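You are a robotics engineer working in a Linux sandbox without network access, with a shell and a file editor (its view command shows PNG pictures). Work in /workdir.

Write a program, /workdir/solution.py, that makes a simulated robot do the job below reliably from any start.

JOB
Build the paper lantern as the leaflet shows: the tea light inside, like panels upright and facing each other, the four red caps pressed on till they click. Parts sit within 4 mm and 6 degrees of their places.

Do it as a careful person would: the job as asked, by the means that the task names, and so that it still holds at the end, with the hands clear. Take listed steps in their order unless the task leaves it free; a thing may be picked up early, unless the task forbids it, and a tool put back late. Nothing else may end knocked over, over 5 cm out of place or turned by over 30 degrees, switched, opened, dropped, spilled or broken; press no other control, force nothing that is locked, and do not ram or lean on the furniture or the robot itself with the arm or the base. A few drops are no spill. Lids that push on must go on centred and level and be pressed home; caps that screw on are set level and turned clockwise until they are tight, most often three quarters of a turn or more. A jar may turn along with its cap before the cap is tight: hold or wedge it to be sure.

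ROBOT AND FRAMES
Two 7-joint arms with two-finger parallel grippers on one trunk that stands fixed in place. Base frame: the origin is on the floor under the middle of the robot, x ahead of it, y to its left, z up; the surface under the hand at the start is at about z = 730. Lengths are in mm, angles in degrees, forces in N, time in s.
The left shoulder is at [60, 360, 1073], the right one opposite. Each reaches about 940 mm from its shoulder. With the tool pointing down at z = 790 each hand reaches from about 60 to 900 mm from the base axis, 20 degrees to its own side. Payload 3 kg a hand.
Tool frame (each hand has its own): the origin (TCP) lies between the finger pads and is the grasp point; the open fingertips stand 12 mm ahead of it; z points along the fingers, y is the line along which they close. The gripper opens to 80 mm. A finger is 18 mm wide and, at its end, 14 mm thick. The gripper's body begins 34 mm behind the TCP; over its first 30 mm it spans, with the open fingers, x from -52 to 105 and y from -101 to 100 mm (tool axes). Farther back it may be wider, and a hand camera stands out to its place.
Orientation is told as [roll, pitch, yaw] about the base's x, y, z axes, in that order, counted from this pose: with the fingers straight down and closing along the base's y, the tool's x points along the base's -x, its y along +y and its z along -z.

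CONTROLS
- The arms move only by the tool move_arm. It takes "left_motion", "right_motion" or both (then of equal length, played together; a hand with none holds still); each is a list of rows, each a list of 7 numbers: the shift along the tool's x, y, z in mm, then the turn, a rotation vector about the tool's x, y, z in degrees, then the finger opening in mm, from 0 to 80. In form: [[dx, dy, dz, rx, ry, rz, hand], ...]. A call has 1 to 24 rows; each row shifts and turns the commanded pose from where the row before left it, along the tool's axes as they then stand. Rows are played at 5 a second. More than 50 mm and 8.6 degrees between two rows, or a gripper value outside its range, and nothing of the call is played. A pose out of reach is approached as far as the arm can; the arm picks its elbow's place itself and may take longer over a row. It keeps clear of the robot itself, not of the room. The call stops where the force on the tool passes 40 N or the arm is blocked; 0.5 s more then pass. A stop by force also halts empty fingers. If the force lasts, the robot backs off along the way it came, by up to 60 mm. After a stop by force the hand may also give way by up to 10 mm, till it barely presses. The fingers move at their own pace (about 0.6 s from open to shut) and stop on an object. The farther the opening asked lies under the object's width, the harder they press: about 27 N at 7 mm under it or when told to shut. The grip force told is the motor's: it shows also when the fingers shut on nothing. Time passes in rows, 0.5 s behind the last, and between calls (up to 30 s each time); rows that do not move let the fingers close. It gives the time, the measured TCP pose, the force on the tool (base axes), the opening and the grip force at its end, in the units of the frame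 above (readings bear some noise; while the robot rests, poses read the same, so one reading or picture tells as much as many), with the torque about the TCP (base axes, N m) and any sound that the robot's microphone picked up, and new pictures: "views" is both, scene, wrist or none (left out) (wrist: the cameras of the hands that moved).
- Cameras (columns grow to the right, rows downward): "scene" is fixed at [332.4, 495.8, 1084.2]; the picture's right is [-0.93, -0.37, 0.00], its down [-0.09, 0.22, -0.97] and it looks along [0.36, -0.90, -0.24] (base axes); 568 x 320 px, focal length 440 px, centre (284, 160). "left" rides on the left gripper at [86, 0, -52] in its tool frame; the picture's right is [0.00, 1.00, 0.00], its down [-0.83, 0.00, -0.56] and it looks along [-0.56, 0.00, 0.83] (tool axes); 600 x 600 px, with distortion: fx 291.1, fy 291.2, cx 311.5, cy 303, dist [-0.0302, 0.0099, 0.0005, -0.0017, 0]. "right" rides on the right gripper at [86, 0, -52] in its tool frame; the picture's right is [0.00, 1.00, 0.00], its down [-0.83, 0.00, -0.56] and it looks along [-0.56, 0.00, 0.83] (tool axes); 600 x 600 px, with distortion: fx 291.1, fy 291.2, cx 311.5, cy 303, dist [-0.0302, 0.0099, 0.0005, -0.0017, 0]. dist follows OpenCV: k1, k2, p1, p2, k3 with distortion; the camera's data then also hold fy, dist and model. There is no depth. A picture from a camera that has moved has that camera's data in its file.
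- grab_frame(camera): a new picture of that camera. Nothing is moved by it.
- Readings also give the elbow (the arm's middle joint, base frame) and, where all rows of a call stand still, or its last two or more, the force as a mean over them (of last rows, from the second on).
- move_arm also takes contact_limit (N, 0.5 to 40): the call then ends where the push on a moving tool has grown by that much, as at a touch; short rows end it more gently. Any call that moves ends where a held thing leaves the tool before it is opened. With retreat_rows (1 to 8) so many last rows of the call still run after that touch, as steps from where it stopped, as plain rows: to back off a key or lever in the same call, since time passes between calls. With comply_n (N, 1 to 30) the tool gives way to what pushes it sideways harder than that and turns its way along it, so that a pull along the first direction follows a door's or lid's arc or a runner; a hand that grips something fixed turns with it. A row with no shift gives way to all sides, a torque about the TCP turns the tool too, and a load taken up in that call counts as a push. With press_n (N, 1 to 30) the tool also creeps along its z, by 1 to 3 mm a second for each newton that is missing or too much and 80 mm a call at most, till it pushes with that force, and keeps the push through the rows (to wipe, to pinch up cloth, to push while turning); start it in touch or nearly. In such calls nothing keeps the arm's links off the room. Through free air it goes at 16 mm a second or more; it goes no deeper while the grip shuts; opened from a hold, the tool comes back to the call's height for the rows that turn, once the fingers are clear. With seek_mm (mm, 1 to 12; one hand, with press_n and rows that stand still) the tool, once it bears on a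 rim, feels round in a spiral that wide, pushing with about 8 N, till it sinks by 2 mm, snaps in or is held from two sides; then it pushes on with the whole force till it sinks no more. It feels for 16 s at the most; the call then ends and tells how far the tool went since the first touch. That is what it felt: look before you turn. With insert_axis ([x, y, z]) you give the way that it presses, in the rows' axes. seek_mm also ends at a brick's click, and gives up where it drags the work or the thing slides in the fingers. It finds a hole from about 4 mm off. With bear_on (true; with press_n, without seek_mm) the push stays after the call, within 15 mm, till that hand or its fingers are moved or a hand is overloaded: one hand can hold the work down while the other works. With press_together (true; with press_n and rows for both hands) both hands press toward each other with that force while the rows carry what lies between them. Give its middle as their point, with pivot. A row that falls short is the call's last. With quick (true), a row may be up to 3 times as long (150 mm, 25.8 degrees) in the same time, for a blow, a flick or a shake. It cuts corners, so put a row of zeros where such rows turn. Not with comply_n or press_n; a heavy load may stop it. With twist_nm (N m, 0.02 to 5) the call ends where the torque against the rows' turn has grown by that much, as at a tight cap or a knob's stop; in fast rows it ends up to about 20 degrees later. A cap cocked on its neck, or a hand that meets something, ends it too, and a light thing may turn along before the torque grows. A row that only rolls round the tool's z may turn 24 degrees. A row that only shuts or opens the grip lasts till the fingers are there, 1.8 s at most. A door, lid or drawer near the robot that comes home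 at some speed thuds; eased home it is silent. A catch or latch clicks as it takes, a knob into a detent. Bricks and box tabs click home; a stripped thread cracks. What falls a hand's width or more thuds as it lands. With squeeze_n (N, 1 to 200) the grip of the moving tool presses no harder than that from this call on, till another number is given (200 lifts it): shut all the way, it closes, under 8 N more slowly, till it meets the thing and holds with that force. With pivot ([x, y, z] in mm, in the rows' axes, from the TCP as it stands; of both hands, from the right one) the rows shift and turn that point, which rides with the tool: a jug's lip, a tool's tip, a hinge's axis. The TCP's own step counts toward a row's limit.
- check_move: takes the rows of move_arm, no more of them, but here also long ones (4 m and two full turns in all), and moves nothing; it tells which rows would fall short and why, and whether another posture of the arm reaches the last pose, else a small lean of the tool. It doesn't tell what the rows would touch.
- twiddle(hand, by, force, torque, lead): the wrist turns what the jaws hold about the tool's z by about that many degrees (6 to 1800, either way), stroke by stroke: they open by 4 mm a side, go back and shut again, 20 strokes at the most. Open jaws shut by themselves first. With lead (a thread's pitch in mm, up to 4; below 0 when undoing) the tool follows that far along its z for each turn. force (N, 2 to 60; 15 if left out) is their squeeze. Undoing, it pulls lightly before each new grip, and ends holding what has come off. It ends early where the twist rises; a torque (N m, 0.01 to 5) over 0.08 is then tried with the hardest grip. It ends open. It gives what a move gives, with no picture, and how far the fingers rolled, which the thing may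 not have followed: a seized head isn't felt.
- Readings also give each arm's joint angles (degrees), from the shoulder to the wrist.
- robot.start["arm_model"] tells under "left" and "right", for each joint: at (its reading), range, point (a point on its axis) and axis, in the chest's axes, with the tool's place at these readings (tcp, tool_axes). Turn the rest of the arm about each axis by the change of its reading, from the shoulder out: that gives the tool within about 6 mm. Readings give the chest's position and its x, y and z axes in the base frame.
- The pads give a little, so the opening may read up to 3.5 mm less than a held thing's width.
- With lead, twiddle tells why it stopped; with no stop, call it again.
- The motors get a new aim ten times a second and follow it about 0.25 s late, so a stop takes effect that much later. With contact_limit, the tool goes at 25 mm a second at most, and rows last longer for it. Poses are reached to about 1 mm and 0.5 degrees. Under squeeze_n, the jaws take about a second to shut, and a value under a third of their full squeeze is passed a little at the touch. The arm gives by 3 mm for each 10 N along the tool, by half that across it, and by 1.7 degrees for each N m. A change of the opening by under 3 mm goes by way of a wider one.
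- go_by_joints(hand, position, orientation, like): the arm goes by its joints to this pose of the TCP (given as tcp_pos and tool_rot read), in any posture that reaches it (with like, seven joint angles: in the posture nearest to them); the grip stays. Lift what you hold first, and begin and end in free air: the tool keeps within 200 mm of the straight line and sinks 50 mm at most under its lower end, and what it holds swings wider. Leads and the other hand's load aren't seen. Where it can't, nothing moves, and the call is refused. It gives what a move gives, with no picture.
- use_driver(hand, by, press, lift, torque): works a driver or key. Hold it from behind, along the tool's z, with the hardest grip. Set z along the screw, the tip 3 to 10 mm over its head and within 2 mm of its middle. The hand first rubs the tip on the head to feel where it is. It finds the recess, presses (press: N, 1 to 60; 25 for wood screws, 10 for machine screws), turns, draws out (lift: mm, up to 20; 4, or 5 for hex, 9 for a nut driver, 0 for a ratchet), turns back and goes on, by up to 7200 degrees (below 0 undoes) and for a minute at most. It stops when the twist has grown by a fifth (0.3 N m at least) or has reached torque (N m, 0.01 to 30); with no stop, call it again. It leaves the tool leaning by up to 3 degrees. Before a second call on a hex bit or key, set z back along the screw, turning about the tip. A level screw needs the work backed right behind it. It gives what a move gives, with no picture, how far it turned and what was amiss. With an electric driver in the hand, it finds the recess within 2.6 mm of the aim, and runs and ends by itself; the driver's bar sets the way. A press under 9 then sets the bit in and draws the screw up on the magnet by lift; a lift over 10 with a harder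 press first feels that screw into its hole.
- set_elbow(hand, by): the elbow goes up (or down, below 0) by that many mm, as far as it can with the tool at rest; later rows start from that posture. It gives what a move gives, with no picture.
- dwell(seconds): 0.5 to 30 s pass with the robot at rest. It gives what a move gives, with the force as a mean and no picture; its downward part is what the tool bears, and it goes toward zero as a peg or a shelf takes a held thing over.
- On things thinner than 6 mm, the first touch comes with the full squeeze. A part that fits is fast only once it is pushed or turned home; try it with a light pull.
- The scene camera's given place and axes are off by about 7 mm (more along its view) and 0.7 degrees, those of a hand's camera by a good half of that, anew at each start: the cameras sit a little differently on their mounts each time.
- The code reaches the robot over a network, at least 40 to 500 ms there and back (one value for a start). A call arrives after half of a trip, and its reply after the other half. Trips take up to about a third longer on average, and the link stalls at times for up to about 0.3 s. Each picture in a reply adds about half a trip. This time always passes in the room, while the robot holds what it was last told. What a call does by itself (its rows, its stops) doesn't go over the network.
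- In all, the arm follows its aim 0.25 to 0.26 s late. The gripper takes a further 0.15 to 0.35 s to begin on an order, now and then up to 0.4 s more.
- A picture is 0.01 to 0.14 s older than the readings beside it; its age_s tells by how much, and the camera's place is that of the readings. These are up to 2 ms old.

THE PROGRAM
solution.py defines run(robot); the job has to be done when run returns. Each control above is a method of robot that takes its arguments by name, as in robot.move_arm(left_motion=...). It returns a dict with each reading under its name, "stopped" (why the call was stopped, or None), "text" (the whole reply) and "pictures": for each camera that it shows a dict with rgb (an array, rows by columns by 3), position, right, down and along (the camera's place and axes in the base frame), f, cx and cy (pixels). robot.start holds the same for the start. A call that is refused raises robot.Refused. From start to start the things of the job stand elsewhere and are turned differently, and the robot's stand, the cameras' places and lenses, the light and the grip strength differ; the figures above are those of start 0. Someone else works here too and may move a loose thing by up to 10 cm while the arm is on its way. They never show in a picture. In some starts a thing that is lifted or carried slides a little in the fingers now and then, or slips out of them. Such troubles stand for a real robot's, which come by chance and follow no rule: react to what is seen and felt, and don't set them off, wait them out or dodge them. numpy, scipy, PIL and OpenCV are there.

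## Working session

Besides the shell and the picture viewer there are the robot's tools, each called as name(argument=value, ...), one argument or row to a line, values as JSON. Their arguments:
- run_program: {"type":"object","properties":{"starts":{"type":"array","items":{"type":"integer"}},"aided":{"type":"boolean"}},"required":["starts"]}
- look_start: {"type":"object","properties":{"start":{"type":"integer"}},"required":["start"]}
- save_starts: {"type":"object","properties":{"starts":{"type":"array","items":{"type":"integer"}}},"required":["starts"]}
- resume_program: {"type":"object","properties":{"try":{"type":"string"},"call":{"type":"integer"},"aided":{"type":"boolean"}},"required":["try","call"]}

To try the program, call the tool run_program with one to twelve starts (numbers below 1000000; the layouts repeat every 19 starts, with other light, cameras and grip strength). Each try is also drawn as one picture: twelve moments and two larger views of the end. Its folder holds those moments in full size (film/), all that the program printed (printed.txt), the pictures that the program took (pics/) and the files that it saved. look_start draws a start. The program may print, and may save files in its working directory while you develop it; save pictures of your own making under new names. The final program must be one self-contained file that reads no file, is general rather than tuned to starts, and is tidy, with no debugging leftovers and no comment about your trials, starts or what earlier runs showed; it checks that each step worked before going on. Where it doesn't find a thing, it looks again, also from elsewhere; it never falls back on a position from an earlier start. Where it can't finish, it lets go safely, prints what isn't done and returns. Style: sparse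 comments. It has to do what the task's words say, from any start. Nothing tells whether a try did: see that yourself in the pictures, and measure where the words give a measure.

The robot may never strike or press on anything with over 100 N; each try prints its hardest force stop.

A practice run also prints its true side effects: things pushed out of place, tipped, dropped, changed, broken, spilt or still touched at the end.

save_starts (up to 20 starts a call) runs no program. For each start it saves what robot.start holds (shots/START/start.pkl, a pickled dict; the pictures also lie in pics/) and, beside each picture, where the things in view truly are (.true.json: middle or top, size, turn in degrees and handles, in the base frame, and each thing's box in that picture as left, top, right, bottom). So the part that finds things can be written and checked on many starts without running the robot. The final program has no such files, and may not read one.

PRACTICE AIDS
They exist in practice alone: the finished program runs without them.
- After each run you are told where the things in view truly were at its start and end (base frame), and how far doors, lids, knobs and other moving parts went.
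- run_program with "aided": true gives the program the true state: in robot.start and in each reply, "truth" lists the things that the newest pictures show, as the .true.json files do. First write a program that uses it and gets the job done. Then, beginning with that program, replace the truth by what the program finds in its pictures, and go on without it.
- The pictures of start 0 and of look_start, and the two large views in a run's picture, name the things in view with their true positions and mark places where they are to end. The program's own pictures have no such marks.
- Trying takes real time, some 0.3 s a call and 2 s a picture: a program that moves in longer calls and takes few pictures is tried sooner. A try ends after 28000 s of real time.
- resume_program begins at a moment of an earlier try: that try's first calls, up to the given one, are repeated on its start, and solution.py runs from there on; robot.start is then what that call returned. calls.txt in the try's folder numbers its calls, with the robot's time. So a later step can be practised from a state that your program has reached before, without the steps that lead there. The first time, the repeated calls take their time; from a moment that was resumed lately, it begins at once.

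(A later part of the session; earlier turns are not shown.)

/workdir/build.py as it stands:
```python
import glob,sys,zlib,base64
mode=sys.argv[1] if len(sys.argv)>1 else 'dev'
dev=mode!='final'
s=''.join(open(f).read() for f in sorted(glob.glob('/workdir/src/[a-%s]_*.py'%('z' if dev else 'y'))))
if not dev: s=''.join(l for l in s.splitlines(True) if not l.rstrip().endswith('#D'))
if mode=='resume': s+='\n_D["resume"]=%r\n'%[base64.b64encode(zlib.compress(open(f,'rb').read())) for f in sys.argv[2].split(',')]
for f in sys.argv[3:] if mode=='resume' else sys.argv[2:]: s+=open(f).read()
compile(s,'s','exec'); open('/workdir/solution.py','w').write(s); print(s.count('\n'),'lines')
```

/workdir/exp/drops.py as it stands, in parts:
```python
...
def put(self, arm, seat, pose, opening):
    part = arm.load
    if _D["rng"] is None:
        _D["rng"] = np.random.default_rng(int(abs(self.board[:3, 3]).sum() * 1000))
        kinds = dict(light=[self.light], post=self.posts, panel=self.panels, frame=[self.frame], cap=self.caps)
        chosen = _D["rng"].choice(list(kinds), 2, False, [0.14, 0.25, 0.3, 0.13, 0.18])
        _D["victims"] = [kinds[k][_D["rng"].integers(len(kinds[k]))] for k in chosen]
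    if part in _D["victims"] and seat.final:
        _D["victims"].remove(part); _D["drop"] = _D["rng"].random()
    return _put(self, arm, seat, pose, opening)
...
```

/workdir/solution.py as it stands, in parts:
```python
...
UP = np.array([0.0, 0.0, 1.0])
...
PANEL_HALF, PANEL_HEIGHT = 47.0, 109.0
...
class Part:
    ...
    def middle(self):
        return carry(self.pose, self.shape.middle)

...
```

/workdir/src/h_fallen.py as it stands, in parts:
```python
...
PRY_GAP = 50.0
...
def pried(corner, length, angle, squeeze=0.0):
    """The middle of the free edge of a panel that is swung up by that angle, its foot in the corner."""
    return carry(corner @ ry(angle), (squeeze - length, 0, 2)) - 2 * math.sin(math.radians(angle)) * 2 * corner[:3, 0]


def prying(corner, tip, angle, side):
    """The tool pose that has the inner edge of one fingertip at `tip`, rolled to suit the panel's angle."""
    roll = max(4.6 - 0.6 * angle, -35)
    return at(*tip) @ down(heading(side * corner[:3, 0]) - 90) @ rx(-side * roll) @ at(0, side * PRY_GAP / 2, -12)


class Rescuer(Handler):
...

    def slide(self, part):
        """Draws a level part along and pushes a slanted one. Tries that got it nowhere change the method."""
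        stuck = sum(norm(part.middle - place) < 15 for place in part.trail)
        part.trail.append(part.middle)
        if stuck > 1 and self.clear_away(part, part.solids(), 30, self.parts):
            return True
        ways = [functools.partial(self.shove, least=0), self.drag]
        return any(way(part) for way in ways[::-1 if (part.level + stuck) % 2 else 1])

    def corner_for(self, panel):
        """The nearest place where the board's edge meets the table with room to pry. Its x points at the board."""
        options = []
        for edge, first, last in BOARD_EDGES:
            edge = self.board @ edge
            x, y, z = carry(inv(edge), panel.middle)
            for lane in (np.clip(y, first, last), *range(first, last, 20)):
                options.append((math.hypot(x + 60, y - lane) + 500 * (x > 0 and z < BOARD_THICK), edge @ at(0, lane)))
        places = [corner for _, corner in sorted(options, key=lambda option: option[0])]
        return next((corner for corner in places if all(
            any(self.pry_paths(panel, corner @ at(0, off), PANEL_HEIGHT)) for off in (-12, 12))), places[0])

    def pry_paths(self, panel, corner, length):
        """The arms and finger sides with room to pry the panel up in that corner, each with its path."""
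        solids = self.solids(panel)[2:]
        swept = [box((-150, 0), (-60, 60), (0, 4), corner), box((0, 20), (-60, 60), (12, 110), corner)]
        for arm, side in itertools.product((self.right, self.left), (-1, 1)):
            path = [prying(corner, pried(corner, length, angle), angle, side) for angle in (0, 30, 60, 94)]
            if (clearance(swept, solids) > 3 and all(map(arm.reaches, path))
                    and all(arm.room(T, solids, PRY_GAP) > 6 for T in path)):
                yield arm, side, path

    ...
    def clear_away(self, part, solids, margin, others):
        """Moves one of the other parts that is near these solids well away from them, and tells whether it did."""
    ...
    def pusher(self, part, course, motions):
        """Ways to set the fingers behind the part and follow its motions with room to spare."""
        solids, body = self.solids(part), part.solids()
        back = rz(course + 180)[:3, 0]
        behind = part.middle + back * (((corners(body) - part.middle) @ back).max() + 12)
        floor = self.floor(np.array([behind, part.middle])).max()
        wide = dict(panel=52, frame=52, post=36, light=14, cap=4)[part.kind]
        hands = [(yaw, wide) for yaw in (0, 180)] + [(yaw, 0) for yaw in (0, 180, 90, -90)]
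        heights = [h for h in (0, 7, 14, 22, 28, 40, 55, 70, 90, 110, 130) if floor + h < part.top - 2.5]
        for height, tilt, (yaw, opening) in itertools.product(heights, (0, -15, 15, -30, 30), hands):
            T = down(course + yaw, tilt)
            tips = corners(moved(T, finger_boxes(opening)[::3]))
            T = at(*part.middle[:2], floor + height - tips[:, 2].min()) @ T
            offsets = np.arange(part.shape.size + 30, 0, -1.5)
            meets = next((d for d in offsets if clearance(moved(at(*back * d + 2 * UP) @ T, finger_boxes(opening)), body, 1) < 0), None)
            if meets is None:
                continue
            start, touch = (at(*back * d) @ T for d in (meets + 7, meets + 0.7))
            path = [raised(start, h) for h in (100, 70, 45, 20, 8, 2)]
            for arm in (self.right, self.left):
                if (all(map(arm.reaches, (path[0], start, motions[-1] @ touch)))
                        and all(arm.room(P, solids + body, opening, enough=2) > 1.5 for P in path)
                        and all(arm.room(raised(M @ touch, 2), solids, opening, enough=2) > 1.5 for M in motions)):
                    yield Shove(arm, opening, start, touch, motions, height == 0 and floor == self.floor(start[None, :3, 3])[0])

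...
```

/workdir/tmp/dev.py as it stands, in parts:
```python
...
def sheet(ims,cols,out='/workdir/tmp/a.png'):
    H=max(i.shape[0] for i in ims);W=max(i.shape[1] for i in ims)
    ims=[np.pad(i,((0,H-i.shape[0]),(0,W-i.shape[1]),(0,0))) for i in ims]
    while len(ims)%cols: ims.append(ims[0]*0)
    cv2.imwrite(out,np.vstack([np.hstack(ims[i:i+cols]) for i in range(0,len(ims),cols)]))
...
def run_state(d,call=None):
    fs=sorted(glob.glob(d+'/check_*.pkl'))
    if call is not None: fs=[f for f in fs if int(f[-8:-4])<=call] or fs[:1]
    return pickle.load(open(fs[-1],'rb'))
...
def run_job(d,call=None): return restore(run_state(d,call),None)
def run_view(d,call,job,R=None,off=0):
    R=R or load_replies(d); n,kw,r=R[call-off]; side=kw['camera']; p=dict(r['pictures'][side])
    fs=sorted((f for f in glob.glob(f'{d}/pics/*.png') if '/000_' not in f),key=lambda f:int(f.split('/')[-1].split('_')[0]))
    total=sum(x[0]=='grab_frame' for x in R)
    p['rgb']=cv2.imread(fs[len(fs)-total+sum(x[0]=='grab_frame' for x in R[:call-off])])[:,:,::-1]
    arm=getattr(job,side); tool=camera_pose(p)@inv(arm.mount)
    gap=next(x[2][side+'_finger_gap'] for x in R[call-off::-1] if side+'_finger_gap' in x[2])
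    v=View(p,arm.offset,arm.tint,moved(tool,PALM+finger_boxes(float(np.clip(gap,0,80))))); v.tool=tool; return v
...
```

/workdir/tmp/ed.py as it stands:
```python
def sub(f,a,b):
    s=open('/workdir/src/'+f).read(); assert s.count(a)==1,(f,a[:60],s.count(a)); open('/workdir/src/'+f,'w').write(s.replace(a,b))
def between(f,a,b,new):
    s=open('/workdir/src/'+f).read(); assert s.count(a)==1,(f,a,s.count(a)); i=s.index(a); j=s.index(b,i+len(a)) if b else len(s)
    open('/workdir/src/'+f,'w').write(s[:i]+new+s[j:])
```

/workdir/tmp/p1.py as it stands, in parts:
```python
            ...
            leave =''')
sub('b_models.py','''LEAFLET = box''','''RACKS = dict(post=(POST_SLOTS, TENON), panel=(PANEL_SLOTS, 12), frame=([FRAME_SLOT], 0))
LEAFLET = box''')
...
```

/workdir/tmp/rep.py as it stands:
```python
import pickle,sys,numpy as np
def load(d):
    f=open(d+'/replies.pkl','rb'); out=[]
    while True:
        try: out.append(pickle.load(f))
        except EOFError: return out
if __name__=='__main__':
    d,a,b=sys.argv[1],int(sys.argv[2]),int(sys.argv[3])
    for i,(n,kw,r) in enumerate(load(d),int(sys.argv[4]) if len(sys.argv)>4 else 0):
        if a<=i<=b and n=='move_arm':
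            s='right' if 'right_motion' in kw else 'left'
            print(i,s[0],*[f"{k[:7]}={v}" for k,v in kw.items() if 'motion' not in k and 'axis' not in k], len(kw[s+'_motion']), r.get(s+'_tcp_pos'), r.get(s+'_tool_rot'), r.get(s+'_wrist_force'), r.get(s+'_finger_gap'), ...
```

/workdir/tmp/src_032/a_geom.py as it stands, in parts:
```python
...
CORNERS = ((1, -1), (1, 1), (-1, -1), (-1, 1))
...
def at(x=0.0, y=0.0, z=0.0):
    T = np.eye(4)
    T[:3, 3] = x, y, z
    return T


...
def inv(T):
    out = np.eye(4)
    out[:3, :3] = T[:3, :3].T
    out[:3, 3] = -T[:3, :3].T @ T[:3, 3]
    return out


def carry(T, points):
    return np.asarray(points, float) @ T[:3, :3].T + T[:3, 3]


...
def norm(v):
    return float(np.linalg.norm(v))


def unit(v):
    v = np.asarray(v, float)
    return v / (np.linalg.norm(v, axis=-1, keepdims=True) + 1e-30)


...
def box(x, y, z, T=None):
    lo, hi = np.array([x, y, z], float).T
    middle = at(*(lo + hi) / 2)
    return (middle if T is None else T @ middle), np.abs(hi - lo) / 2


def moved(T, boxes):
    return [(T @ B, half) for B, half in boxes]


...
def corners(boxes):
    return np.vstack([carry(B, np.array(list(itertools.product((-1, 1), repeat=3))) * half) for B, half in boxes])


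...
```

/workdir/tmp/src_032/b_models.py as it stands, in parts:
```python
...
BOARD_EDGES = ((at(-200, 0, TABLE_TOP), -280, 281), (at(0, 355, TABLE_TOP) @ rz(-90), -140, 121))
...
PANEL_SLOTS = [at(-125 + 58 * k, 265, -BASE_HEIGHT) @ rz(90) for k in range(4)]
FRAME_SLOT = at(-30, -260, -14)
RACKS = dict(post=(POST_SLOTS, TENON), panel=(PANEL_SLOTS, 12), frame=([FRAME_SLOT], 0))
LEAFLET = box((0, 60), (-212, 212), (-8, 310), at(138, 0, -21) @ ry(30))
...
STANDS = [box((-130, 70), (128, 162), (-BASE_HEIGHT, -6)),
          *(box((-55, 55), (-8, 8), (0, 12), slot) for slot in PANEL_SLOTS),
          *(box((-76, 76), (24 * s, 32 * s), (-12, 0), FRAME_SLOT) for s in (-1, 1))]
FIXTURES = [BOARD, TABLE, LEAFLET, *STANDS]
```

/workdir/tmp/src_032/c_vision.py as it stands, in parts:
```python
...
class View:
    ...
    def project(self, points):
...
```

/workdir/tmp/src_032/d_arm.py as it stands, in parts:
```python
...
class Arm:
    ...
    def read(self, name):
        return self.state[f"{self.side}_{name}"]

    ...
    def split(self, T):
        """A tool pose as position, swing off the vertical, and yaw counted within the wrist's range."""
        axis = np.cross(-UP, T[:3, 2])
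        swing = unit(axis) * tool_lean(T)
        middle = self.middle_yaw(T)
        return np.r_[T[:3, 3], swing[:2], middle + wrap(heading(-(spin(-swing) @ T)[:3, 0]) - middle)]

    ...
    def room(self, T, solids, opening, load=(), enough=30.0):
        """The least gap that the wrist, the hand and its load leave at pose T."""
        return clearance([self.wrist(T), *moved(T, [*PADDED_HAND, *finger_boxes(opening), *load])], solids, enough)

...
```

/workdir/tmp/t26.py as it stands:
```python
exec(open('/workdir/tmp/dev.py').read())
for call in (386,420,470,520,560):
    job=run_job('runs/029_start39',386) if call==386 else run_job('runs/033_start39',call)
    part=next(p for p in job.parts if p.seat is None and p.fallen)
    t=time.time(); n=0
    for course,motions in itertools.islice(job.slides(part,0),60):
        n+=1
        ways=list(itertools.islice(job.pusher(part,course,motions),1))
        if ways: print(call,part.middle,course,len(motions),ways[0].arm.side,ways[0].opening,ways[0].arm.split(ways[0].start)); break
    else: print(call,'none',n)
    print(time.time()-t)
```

```bash
cd /workdir && cat tmp/t22.py; python3 tmp/t22.py | cut -c1-220; awk '$1>=1805' runs/034_start39/log.txt | grep -v "cover\|base seen\| top \|wave panel (\| way \|untwist\|out of reach\|changed by as" | cut -c1-130 | head -30; grep -n "40 N\|passed\|leant" runs/034_start39/log.txt | cut -c1-250
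```

```text
import glob,re,os
for d in sorted(glob.glob('/workdir/runs/*')):
    if not os.path.exists(d+'/log.txt'): continue
    L=open(d+'/log.txt').read().splitlines()
    end=open(d+'/printed.txt').read().strip().splitlines()[-1:] if os.path.exists(d+'/printed.txt') else ''
    if not any('calibrated' in l for l in L): continue
    for i,l in enumerate(L):
        if 'slipped out' in l and 'TROUBLE' in l:
            name=re.search(r'the (.*) slipped',l).group(1); forced=any('DROP' in x for x in L[max(0,i-3):i])
            last=None; acts=[]
            for x in L[i+1:]:
                if ' search ' in x and not acts: last=re.search(r'(\(.*?\) \(.*?\))',x).group(1)
                m=re.search(r'(PICK|SHOVE|PRY|TROUBLE)',x)
                if m: acts.append(m.group(1)[:2] if m.group(1)!='PICK' else 'g' if float(re.search(r'(right|left) ([0-9.]+)',x).group(2))<45 else 'G')
                if len(acts)>11: break
            print(d[14:],'F' if forced else 'N',name,last,' '.join(acts),str(end)[2:14])
006_start1 N tea light (523.1 -352.0 738.5 0.0 0.0 0.0) (519.7 -354.3 738.8 0.6 -1.2 0.3) TR TR TR TR Not finished
006_start1 N tea light (523.1 -352.0 738.5 0.0 0.0 0.0) (521.3 -353.5 739.1 0.6 -1.0 0.1) TR TR TR Not finished
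006_start1 N tea light (526.1 -352.0 738.5 0.0 0.0 0.0) (523.5 -353.3 739.4 0.4 -0.9 -0.2) TR TR Not finished
006_start1 N tea light (523.1 -352.0 738.5 0.0 0.0 0.0) (522.0 -352.8 739.1 0.3 -0.9 -0.1) TR Not finished
006_start1 N tea light None  Not finished
007_start1 N wave panel (877.2 -394.0 738.5 0.0 0.0 0.0) (885.0 -391.3 739.7 2.4 2.5 0.2) g TR g TR TR g g TR TR TR Not finished
009_start19 N wave panel (897.1 -490.7 739.2 0.0 0.0 0.0) (921.1 -490.4 740.9 6.3 -16.0 -1.1) g TR TR G TR g TR TR G TR Not done: th
009_start23 N blossom panel (884.5 -495.1 738.9 0.0 0.0 0.0) (900.5 -492.4 739.2 6.2 -23.8 -1.3) g TR g TR g TR g TR TR g TR Not done: th
009_start26 N post None TR TR TR TR TR TR TR TR Not done: th
028_start27 F wave panel (633.3 36.0 792.8) (0.1 0.0 1.0) g g g TR g g g g The lantern 
028_start27 F cap (611.2 -209.6 748.3) (-0.0 0.0 1.0) g g g g The lantern 
028_start29 F wave panel (838.9 193.4 729.8) (-0.1 1.0 -0.1) SH SH PR TR PR TR PR TR PR TR PR TR Not done: th
028_start31 F tea light (805.2 -336.5 756.5) (0.4 0.3 -0.9) SH TR TR TR TR TR TR Not done: th
028_start32 F top frame (672.4 -439.5 754.8) (0.0 0.0 1.0) g g g g g TR g The lantern 
028_start32 F cap (480.6 -185.4 738.9) (0.0 -0.0 1.0) g The lantern 
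028_start36 F tea light (732.8 -247.4 775.6) (-0.0 0.0 1.0) g g TR g g g g TR TR TR TR TR Not done: th
028_start36 F post (639.6 67.1 741.2) (0.1 0.9 0.5) g g g g TR TR TR TR TR TR Not done: th
028_start37 F tea light (516.3 -182.7 740.8) (-0.0 0.0 1.0) g g g g TR g g g g g g g The lantern 
028_start37 F post (776.1 -129.8 840.1) (0.0 -0.0 1.0) g g g g g g g g TR g g g The lantern 
028_start41 F tea light (592.4 -38.8 749.4) (0.0 0.0 1.0) g g G g g g g g g g g g The lantern 
028_start41 F cap (774.7 -222.3 892.0) (-0.0 0.0 1.0) g The lantern 
029_start28 F wave panel (767.5 92.3 756.0) (-0.7 0.7 0.2) SH SH SH SH SH SH PR G TR G g g The lantern 
029_start28 F cap (511.0 -144.3 747.9) (-0.0 0.0 1.0) g g The lantern 
029_start29 F post (678.6 -20.7 768.8) (-0.0 1.0 -0.0) G G g g g g g g TR SH g g The lantern 
029_start29 F cap (760.8 -291.2 748.5) (0.1 0.7 0.7) SH g g g g The lantern 
029_start30 F post (752.2 -34.0 813.7) (0.0 -0.0 1.0) g g g g g g TR g g g g g The lantern 
029_start30 F blossom panel (579.5 85.2 793.1) (0.0 -0.0 1.0) g g g g g g g g The lantern 
029_start31 F blossom panel (785.2 12.1 789.8) (-0.4 0.0 -0.9) SH SH SH SH TR TR TR TR TR TR Not done: th
029_start33 N post (689.2 -95.8 748.5) (-1.0 -0.0 0.0) SH SH SH SH SH g g g TR TR TR TR Not done: th
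029_start34 F post (623.9 -79.9 807.2) (0.0 -0.0 -1.0) SH G G g g TR G TR G g g g The lantern 
029_start34 F blossom panel (739.6 130.6 782.9) (0.1 1.0 -0.0) G TR G g g g g g g g g The lantern 
029_start35 N tea light (705.2 -280.4 775.5) (0.0 -0.0 1.0) g g g g g g g g g g TR g The lantern 
029_start35 F wave panel (641.2 -15.1 793.3) (0.1 -0.0 1.0) g g g g g g The lantern 
029_start36 F post (703.3 -290.7 749.0) (-0.9 -0.4 -0.0) SH G G g TR SH SH SH SH SH SH SH Not done: th
029_start36 N post (800.9 -109.7 756.1) (0.6 -0.8 -0.1) SH SH SH SH SH SH SH g TR g SH SH Not done: th
029_start38 F tea light (337.0 -682.5 856.3) (0.3 -0.5 -0.8) TR TR g g g g g g g g g G The lantern 
029_start38 F wave panel (630.6 -14.2 793.9) (0.1 -0.0 1.0) g g TR g g g g g The lantern 
029_start38 N top frame (641.4 -539.8 750.9) (-0.1 0.0 1.0) g g g g g The lantern 
029_start39 F post (547.6 -39.0 749.2) (-0.2 1.0 -0.0) G G g TR SH g TR TR TR TR TR TR Not done: th
029_start39 F blossom panel (700.2 37.5 759.9) (-1.0 0.0 -0.2) SH g TR TR TR TR TR TR Not done: th
029_start40 F blossom panel (652.3 -179.6 819.1) (-0.0 0.0 1.0) g g g g g TR g g g g g The lantern 
029_start40 F top frame (673.6 -438.0 754.2) (0.0 0.0 1.0) g g g g g The lantern 
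029_start42 F post (679.2 -117.6 768.9) (0.3 0.9 -0.0) g SH SH g G G g g g g g TR Not done: th
029_start42 F top frame (674.6 -541.1 755.4) (-0.0 0.0 1.0) g g g TR g TR g TR g TR g TR Not done: th
1805 3811s dragged (1.9 -0.5 1.5 0.1 -0.2 0.0) [-0.60 0.80 0.90]
1815 3824s search blossom panel (681.6 226.2 731.4) (1.0 -0.0 0.0) 0.72 [[0.72 90] [0.72 90] [0.72 90] [0.72 90] [0.72 90]]
1819 3837s SHOVE blossom panel left -89.98 2 52 (681.6 290.2 742.1 -0.0 -0.0 -90.0) True
1827 3850s pushed 0.23 (14.1 0.9 0.8 0.1 0.0 0.2)
1838 3867s search blossom panel (681.8 223.4 731.8) (1.0 0.0 -0.0) 0.65 [[0.65 90] [0.65 90] [0.65 90] [0.65 90] [0.65 90]]
1841 3878s SHOVE blossom panel left 0.16 2 0 (607.3 223.2 742.1 -0.0 -0.0 -89.8) True
1846 3887s pushed 0.23 (-0.3 -22.4 1.4 -0.3 0.1 0.0)
1857 3902s search blossom panel (682.7 221.9 731.4) (1.0 0.0 0.0) 0.66 [[0.66 90] [0.66 90] [0.66 90] [0.66 90] [0.66 90]]
1861 3916s SHOVE blossom panel left 180.52 2 0 (757.2 222.5 742.1 -0.0 -0.0 -89.5) True
1867 3927s pushed 0.43 (0.1 0.0 1.6 0.1 -0.1 -0.3)
1878 3944s search blossom panel (663.0 223.6 731.7) (1.0 0.0 -0.0) 0.69 [[0.69 90] [0.69 90] [0.69 90] [0.69 90] [0.69 90]]
1881 3954s SHOVE blossom panel left -89.98 2 52 (662.9 286.1 742.1 -0.0 -0.0 -90.0) True
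1886 3963s pushed 0.13 (18.4 -0.2 0.6 0.1 -0.1 -0.1)
1897 3980s search blossom panel (662.6 222.9 731.5) (1.0 0.0 0.0) 0.69 [[0.69 91] [0.69 91] [0.69 91] [0.69 91] [0.69 89]]
1900 3991s SHOVE blossom panel left 0.62 2 0 (588.1 222.1 742.1 -0.0 -0.0 -89.4) True
1905 4001s pushed 0.23 (-0.4 -1.9 1.3 0.0 0.0 0.2)
1916 4018s search blossom panel (681.5 223.1 731.1) (-1.0 0.0 0.0) 0.63 [[0.63 91] [0.63 91] [0.63 89] [0.63 89] [0.62 91]]
1916 4018s TROUBLE the blossom panel cannot be gripped where it is
1925 4035s search blossom panel (681.7 223.2 730.9) (1.0 -0.0 -0.0) 0.68 [[0.68 91] [0.68 91] [0.68 90] [0.68 90] [0.68 90]]
1925 4035s TROUBLE the blossom panel cannot be gripped where it is
1934 4053s search blossom panel (681.9 223.5 731.3) (1.0 -0.0 -0.0) 0.65 [[0.65 91] [0.65 89] [0.63 90] [0.63 90] [0.63 90]]
1934 4053s TROUBLE the blossom panel cannot be gripped where it is
1936 4065s end; cpu 719.50
101:694 1343s   reply: stopped in row 4 (left hand): the force on the tool passed its limit at 40 N (the readings are from after the stop); the commanded pose is now the measured one
```

```bash
cd /workdir && cat > tmp/t27.py <<'E'
exec(open('/workdir/tmp/dev.py').read())
for call in (1830,1850,1870,1890,1920):
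    job=run_job('runs/034_start39',call)
    panel=next(p for p in job.parts if p.seat is None and p.fallen)
    R=[l for l in open('runs/034_start39/log.txt') if 'search blossom' in l and int(l.split()[0])>=run_state('runs/034_start39',call)['n']][0]
    m=np.array(R.split('(')[1].split(')')[0].split(),float)
    panel.pose=at(*(m-panel.middle))@panel.pose
    corner=job.corner_for(panel)
    x,y,z=carry(inv(corner)@panel.pose,panel.shape.corners).T
    print(call,panel.middle,corner[:3,3],np.sort(x)[4:],y.mean(),z.max())
    for L in (94,109):
        print('  ',L,[(a.side,s) for a,s,_ in job.pry_paths(panel,corner@at(0,y.mean()),L)])
print(job.board[:3,3],[p.middle for p in job.panels])
E
python3 tmp/t27.py; awk '$1>=1838 && $1<=1842' runs/034_start39/log.txt | cut -c1-200; python3 - <<'E'
import sys; sys.path.insert(0,'/workdir/tmp')
from rep import load
R=load('/workdir/runs/034_start39')
for i in list(range(1836,1843))+list(range(1914,1919)): print(i,R[i-386][0],R[i-386][2].get('text','')[:100] if R[i-386][0]=='check_move' else '')
E
python3 tmp/rep.py runs/034_start39 692 696 386
```

```text
1830 [681.8 223.4 731.8] [681.82 174.65 730.07] [-4.01 -4.    0.42  0.43] 9.769962616701378e-14 3.9457622834513657
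   94 []
   109 [('left', -1), ('left', 1)]
1850 [682.7 221.9 731.4] [682.72 174.65 730.07] [-0.29 -0.26 -0.25 -0.21] 4.263256414560601e-14 3.8655395711399123
   94 []
   109 [('left', -1), ('left', 1)]
1870 [663.  223.6 731.7] [663.02 174.64 730.07] [-2.29 -2.19 -1.76 -1.66] -1.3855583347321954e-13 5.06007842182313
   94 []
   109 [('left', -1), ('left', 1)]
1890 [662.6 222.9 731.5] [662.62 174.64 730.07] [-1.79 -1.79 -0.74 -0.73] -1.2079226507921703e-13 3.637030162965699
   94 []
   109 [('left', -1), ('left', 1)]
1920 [681.5 223.1 731.1] [681.52 174.65 730.07] [-1.56 -1.54 -1.36 -1.34] -2.1316282072803006e-14 4.001304171385987
   94 []
   109 [('left', -1), ('left', 1)]
[ 705.22 -180.34  765.07] [array([ 653.77, -181.05,  819.7 ]), array([583.35,  83.58, 793.41]), array([681.5, 223.1, 731.1]), array([758.1 ,  84.96, 792.97])]
1838 3867s search blossom panel (681.8 223.4 731.8) (1.0 0.0 -0.0) 0.65 [[0.65 90] [0.65 90] [0.65 90] [0.65 90] [0.65 90]]
1838 3867s cover 0.97
1838 3867s top 0.90 0.03
1841 3878s SHOVE blossom panel left 0.16 2 0 (607.3 223.2 742.1 -0.0 -0.0 -89.8) True
1836 check_move every row is in reach
1837 move_arm 
1838 grab_frame 
1839 check_move every row is in reach
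1840 check_move every row is in reach
1841 move_arm 
1842 move_arm 
1914 check_move every row is in reach
1915 move_arm 
1916 grab_frame 
1917 check_move every row is in reach
1918 move_arm 
692 l 11 [679.7, 94.6, 796.9] [0.5, 25.7, 179.9] [-0.1, -1.1, 0.3] 69.8  
693 l contact=3 7 [679.2, 92.4, 773.9] [0.5, 25.7, 179.9] [0.5, -0.9, -0.6] 69.8  
694 l press_n=5 12 [678.9, 92.4, 769.7] [0.3, 25.6, 179.9] [-0.3, -0.3, 0.1] 69.8 stopped in row 
695 l press_n=5 contact=16 24 [678.7, 164.1, 768.6] [1.0, 25.7, -180.0] [-1.9, -2.5, 4.7] 70.2  
696 l press_n=5 contact=16 2 [678.4, 170.0, 768.3] [1.0, 25.7, 180.0] [-1.1, -2.7, 4.8] 70.5  
```

```bash
cd /workdir && cat > tmp/t28.py <<'E'
exec(open('/workdir/tmp/dev.py').read())
d='runs/034_start39'; R=load_replies(d); job=run_job(d,1920)
ims=[]
cands=[]
for c in range(1560,1930):
    if R[c-386][0]=='grab_frame':
        p=list(R[c-386][2]['pictures'].values())[0]; e=np.array(p['position']); v=np.array([697,85,750])-e
        cands.append((-(unit(v)@p['along'])*0.5+abs(unit(v)[2])+norm(v)/600,c))
for _,c in sorted(cands)[:24:6]:
    v=run_view(d,c,job,R,386); im=v.rgb[:,:,::-1].astype(np.uint8)
    ctr=v.project(np.array([[680,85,750.]]))[0]; sc=2.6; n=600
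    M=np.array([[-sc,0,n/2+sc*ctr[0]],[0,-sc,n/2+sc*ctr[1]]]); im=cv2.warpAffine(im,M,(n,n),flags=cv2.INTER_CUBIC)
    for slot in PANEL_SLOTS[1:3]:
        for h,col in ((0,(255,255,0)),(12,(0,0,255)),(15.5,(0,255,0))):
            P=carry(job.board@slot,[(sx*55,sy*8,h) for sx,sy in CORNERS])
            for q in v.project(P)@M[:,:2].T+M[:,2]: cv2.circle(im,(int(q[0]),int(q[1])),2,col,-1)
    ims.append(im)
sheet(ims,2)
E
python3 tmp/t28.py
```

```text
(no output)
```

View /workdir/tmp/a.png

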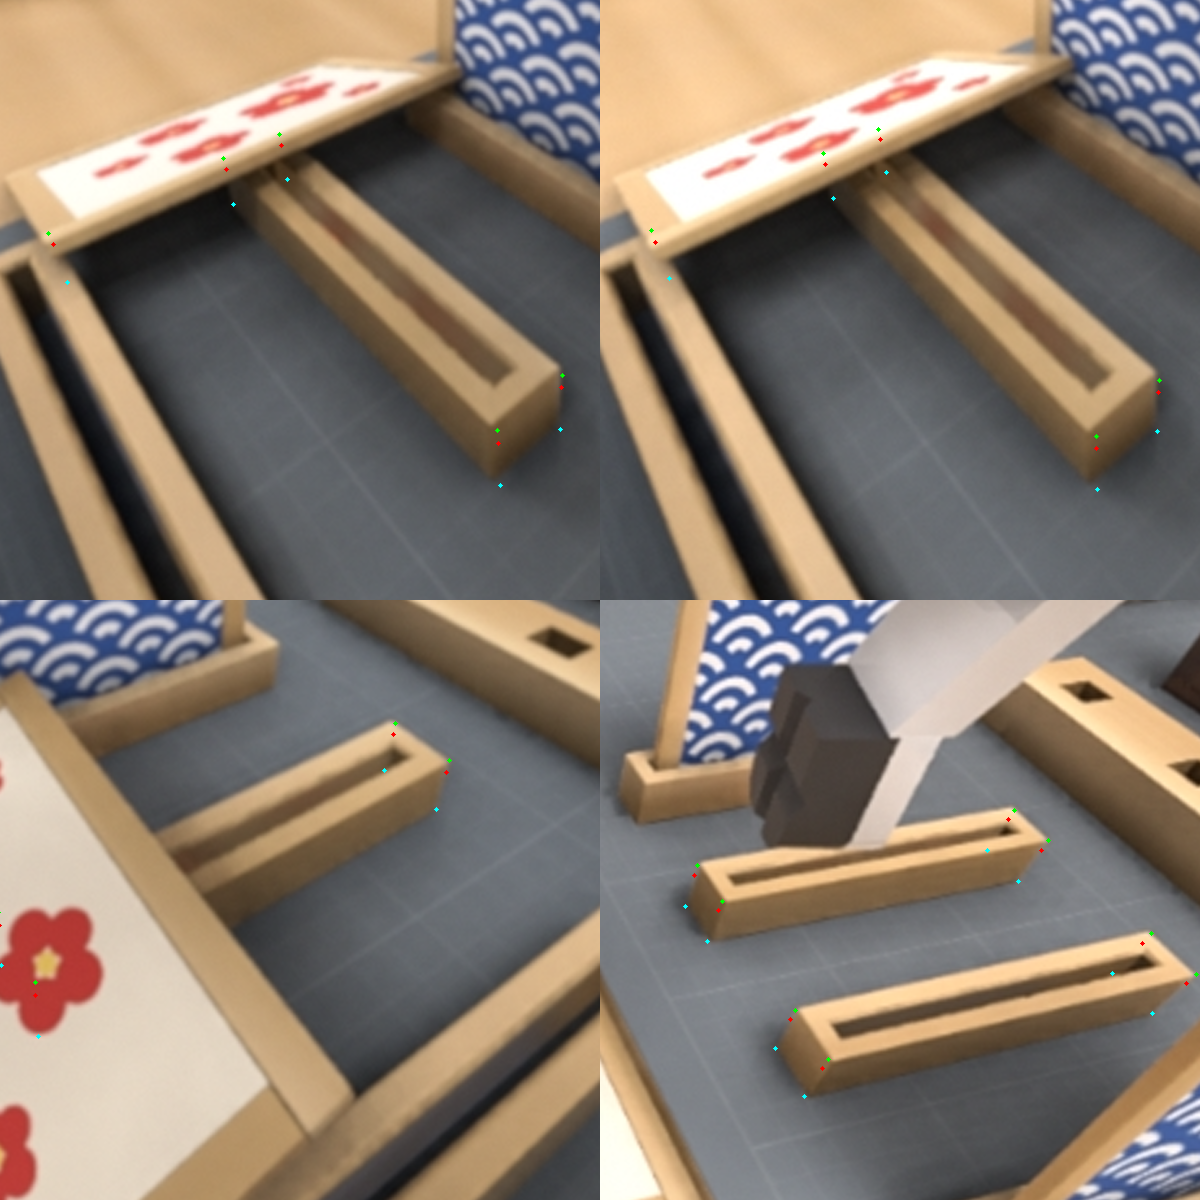

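```bash
cd /workdir && cat > tmp/t28.py <<'E'
exec(open('/workdir/tmp/dev.py').read())
d='runs/029_start30'; R=load_replies(d); job=run_job(d,2000)
ims=[]
for target,boxes,lo in ((carry(job.board,(-30,145,-10)),STANDS[:1],200),(carry(job.board@FRAME_SLOT,(0,0,0)),STANDS[5:],380)):
  cands=[]
  for c in range(lo,len(R)):
    if R[c][0]=='grab_frame':
        p=list(R[c][2]['pictures'].values())[0]; e=np.array(p['position']); v=target-e
        cands.append((-(unit(v)@p['along'])*2+0.5*abs(unit(v)[2])+norm(v)/600,c))
  for _,c in sorted(cands)[:4:2]:
    v=run_view(d,c,job,R); im=v.rgb[:,:,::-1].astype(np.uint8)
    UV=v.project(corners(moved(job.board,boxes))); ctr=(UV.min(0)+UV.max(0))/2; n=560; sc=n/(np.ptp(UV,axis=0).max()+40)
    M=np.array([[-sc,0,n/2+sc*ctr[0]],[0,-sc,n/2+sc*ctr[1]]]); im=cv2.warpAffine(im,M,(n,n),flags=cv2.INTER_CUBIC)
    for q in UV@M[:,:2].T+M[:,2]: cv2.circle(im,(int(q[0]),int(q[1])),2,(0,255,0),-1)
    ims.append(im)
sheet(ims,2)
E
python3 tmp/t28.py
```

```text
(no output)
```

View /workdir/tmp/a.png

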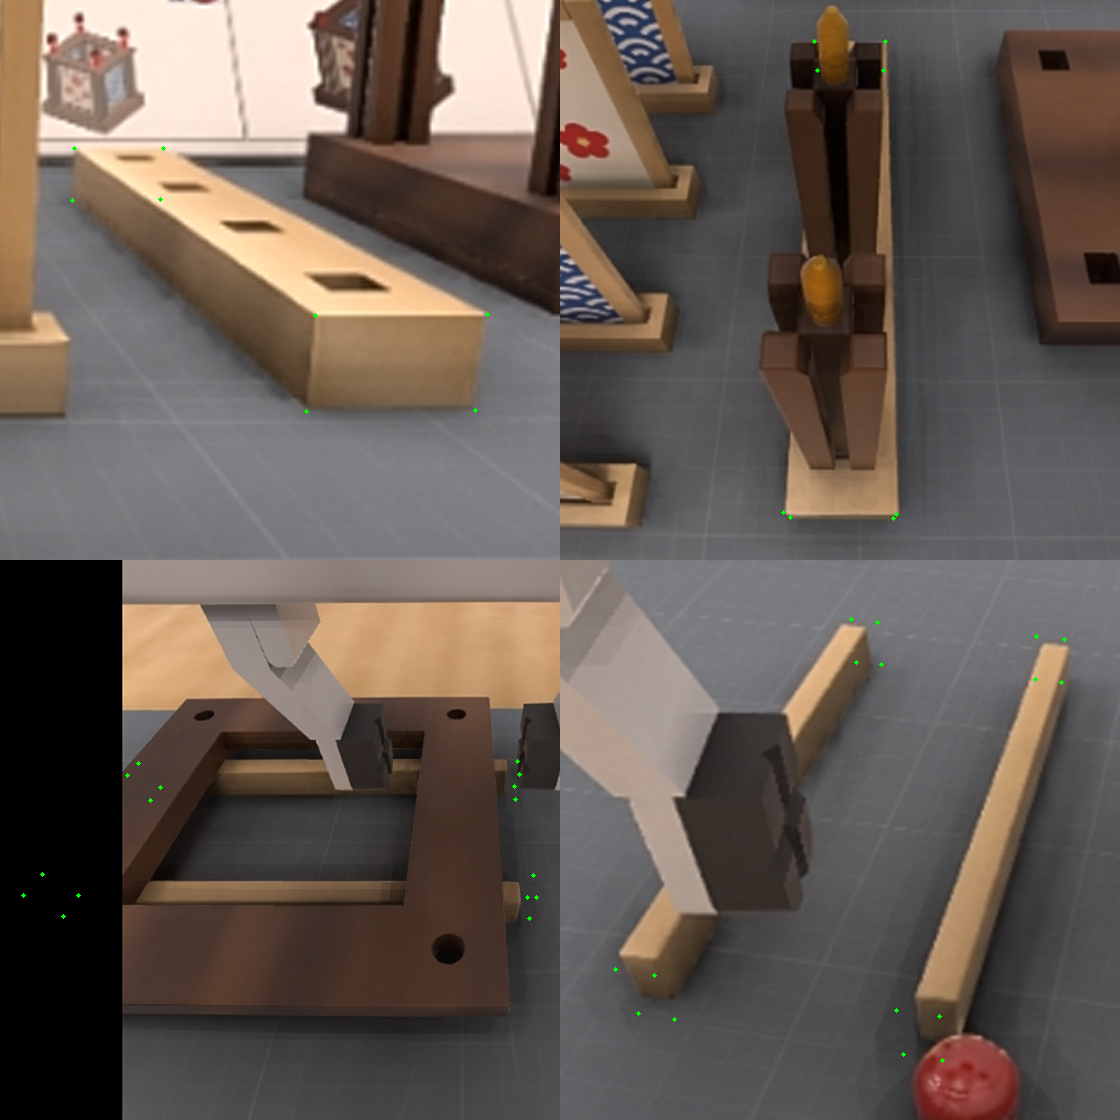

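```bash
cd /workdir && python3 - <<'E'
import sys; sys.path.insert(0,'tmp')
from ed import *
sub('b_models.py','panel=(PANEL_SLOTS, 12)','panel=(PANEL_SLOTS, 15)')
sub('b_models.py','box((-55, 55), (-8, 8), (0, 12), slot)','box((-54.5, 54.5), (-8, 8), (0, 15), slot)')
sub('b_models.py','box((-76, 76), (24 * s','box((-73, 73), (24 * s')
between('h_fallen.py','    def slide(self, part):','    def corner_for','''    def slide(self, part):
        """Draws a level post or frame along and pushes all else. Tries that got it nowhere change the method."""
        stuck = sum(norm(part.middle - place) < 15 for place in part.trail)
        part.trail.append(part.middle)
        if stuck > 1 and self.clear_away(part, part.solids(), 30, self.parts):
            return True
        ways = [functools.partial(self.shove, least=0), self.drag]
        if (part.level and part.kind != "panel") != (stuck % 3 == 2):
            ways.reverse()
        return any(way(part) for way in ways)

''')
E
cat > tmp/t27.py <<'E'
exec(open('/workdir/tmp/dev.py').read())
job=run_job('runs/034_start39',1920)
panel=next(p for p in job.parts if p.seat is None and p.fallen)
solids=job.solids(panel)[2:]
for edge,first,last in BOARD_EDGES:
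  for lane in range(first,last,20):
    corner=job.board@edge@at(0,lane); out=[]
    for L in (94,109):
      for arm,side in itertools.product((job.right,job.left),(-1,1)):
        path=[prying(corner,pried(corner,L,a),a,side) for a in (0,30,60,94)]
        out.append('%s%+d:%s'%(arm.side[0],side,','.join('%.0f'%arm.room(T,solids,PRY_GAP) for T in path) if all(map(arm.reaches,path)) else '-'))
    if edge[1,3] or lane%100==0: print(corner[:2,3].round(),*out)
E
python3 tmp/t27.py
```

```text
[ 505. -380.] r-1:30,30,26,27 r+1:30,30,26,27 l-1:- l+1:- r-1:30,30,30,30 r+1:30,30,30,30 l-1:- l+1:-
[ 505. -280.] r-1:30,30,8,4 r+1:30,30,8,4 l-1:- l+1:- r-1:30,30,12,8 r+1:30,30,12,8 l-1:- l+1:-
[ 505. -180.] r-1:11,24,12,-41 r+1:- l-1:- l+1:- r-1:6,28,12,-33 r+1:- l-1:- l+1:-
[505. -80.] r-1:30,30,8,6 r+1:- l-1:- l+1:30,30,8,6 r-1:30,30,13,7 r+1:- l-1:- l+1:30,30,13,7
[505.  20.] r-1:30,13,-13,-6 r+1:- l-1:- l+1:30,13,-13,-6 r-1:30,28,-13,-6 r+1:- l-1:- l+1:30,28,-13,-6
[565. 175.] r-1:- r+1:- l-1:14,-12,-13,-12 l+1:14,-12,-13,-12 r-1:- r+1:- l-1:29,-7,-12,-12 l+1:29,-7,-12,-12
[585. 175.] r-1:- r+1:- l-1:14,-21,-33,-26 l+1:14,-21,-33,-26 r-1:- r+1:- l-1:29,-7,-29,-26 l+1:29,-7,-29,-26
[605. 175.] r-1:- r+1:- l-1:14,-13,-13,-13 l+1:14,-13,-13,-13 r-1:- r+1:- l-1:29,-7,-13,-13 l+1:29,-7,-13,-13
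[625. 175.] r-1:- r+1:- l-1:16,7,7,7 l+1:16,7,7,-4 r-1:- r+1:- l-1:30,7,7,7 l+1:30,7,7,7
[645. 175.] r-1:- r+1:- l-1:30,27,21,13 l+1:30,27,15,3 r-1:- r+1:- l-1:30,27,27,26 l+1:30,27,27,11
[665. 175.] r-1:- r+1:- l-1:30,30,16,3 l+1:30,30,15,-5 r-1:- r+1:- l-1:30,30,29,16 l+1:30,30,28,10
[685. 175.] r-1:- r+1:- l-1:30,30,16,-4 l+1:30,30,15,4 r-1:- r+1:- l-1:30,30,29,9 l+1:30,30,28,17
[705. 175.] r-1:- r+1:- l-1:22,23,16,1 l+1:22,23,20,14 r-1:- r+1:- l-1:28,23,23,11 l+1:28,23,23,24
[725. 175.] r-1:- r+1:- l-1:13,3,2,-4 l+1:13,3,2,3 r-1:- r+1:- l-1:28,3,3,4 l+1:28,3,3,4
[745. 175.] r-1:- r+1:- l-1:13,-17,-18,-17 l+1:13,-17,-18,-17 r-1:- r+1:- l-1:28,-8,-17,-12 l+1:28,-8,-17,-12
[765. 175.] r-1:- r+1:- l-1:13,-22,-29,-25 l+1:13,-22,-29,-25 r-1:- r+1:- l-1:28,-8,-29,-22 l+1:28,-8,-29,-22
[785. 175.] r-1:- r+1:- l-1:- l+1:- r-1:- r+1:- l-1:- l+1:-
[805. 175.] r-1:- r+1:- l-1:- l+1:- r-1:- r+1:- l-1:- l+1:-
[825. 175.] r-1:- r+1:- l-1:- l+1:- r-1:- r+1:- l-1:- l+1:-
```

```bash
cd /workdir && python3 - <<'E'
import sys; sys.path.insert(0,'tmp')
from ed import *
sub('h_fallen.py','''any(self.pry_paths(panel, corner @ at(0, off), PANEL_HEIGHT)) for off in (-12, 12))), places[0])''','''any(self.pry_paths(panel, corner @ at(0, off), 2 * PANEL_HALF, 5)) for off in (-12, 12))), places[0])''')
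sub('h_fallen.py','def pry_paths(self, panel, corner, length):','def pry_paths(self, panel, corner, length, margin=2):')
sub('h_fallen.py','PRY_GAP) > 6 for','PRY_GAP) > margin for')
sub('h_fallen.py','''        hands = [(yaw, wide) for yaw in (0, 180)] + [(yaw, 0) for yaw in (0, 180, 90, -90)]
''','''        hands = [(yaw, wide, 0) for yaw in (0, 180)] + [(yaw, 0, 0) for yaw in (0, 180, 90, -90)]
        hands += [(yaw, 0, aside) for yaw in (90, -90) for aside in (-22, 22) if part.kind == "panel"]
''')
sub('h_fallen.py','for height, tilt, (yaw, opening) in','for height, tilt, (yaw, opening, aside) in')
sub('h_fallen.py','''            T = at(*part.middle[:2], floor + height - tips[:, 2].min()) @ T
''','''            T = at(*(part.middle + aside * np.cross(UP, back))[:2], floor + height - tips[:, 2].min()) @ T
''')
E
python3 tmp/t26.py; python3 build.py final; cp solution.py tmp/final_036.py; awk 'length>120' solution.py | wc -l; awk 'length>130' solution.py | wc -l
```

```text
386 [700.15  75.47 759.8 ] 90.06537691010585 14 left 0 [ 722.23    8.5   774.99    0.02  -15.   -179.93]
0.555652379989624
420 [699.64  81.91 760.17] 90.05672654118064 14 left 0 [ 721.71   14.94  774.99    0.01  -15.   -179.94]
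0.4661695957183838
470 [700.1   90.23 759.11] 90.02123107536916 14 left 0 [ 722.13   23.25  774.99    0.01  -15.   -179.98]
0.5176653861999512
520 [699.33  89.76 759.63] 89.83539880638713 14 left 0 [677.13  22.83 759.99   0.04  15.    -0.16]
0.26952409744262695
560 [700.02  82.82 759.88] 89.73891421596997 14 left 0 [677.71  15.93 759.99   0.07  15.    -0.26]
0.29185009002685547
2131 lines
11
1
```

```bash
cd /workdir && sed -i 's/\[0.14, 0.25, 0.3, 0.13, 0.18\]/[0.08, 0.35, 0.42, 0.1, 0.05]/; s/_D\["drop"\] = _D\["rng"\].random()/_D["drop"] = 0.3 + 0.65 * _D["rng"].random()/' exp/drops.py && python3 build.py dev exp/drops.py
```

```text
2339 lines
```

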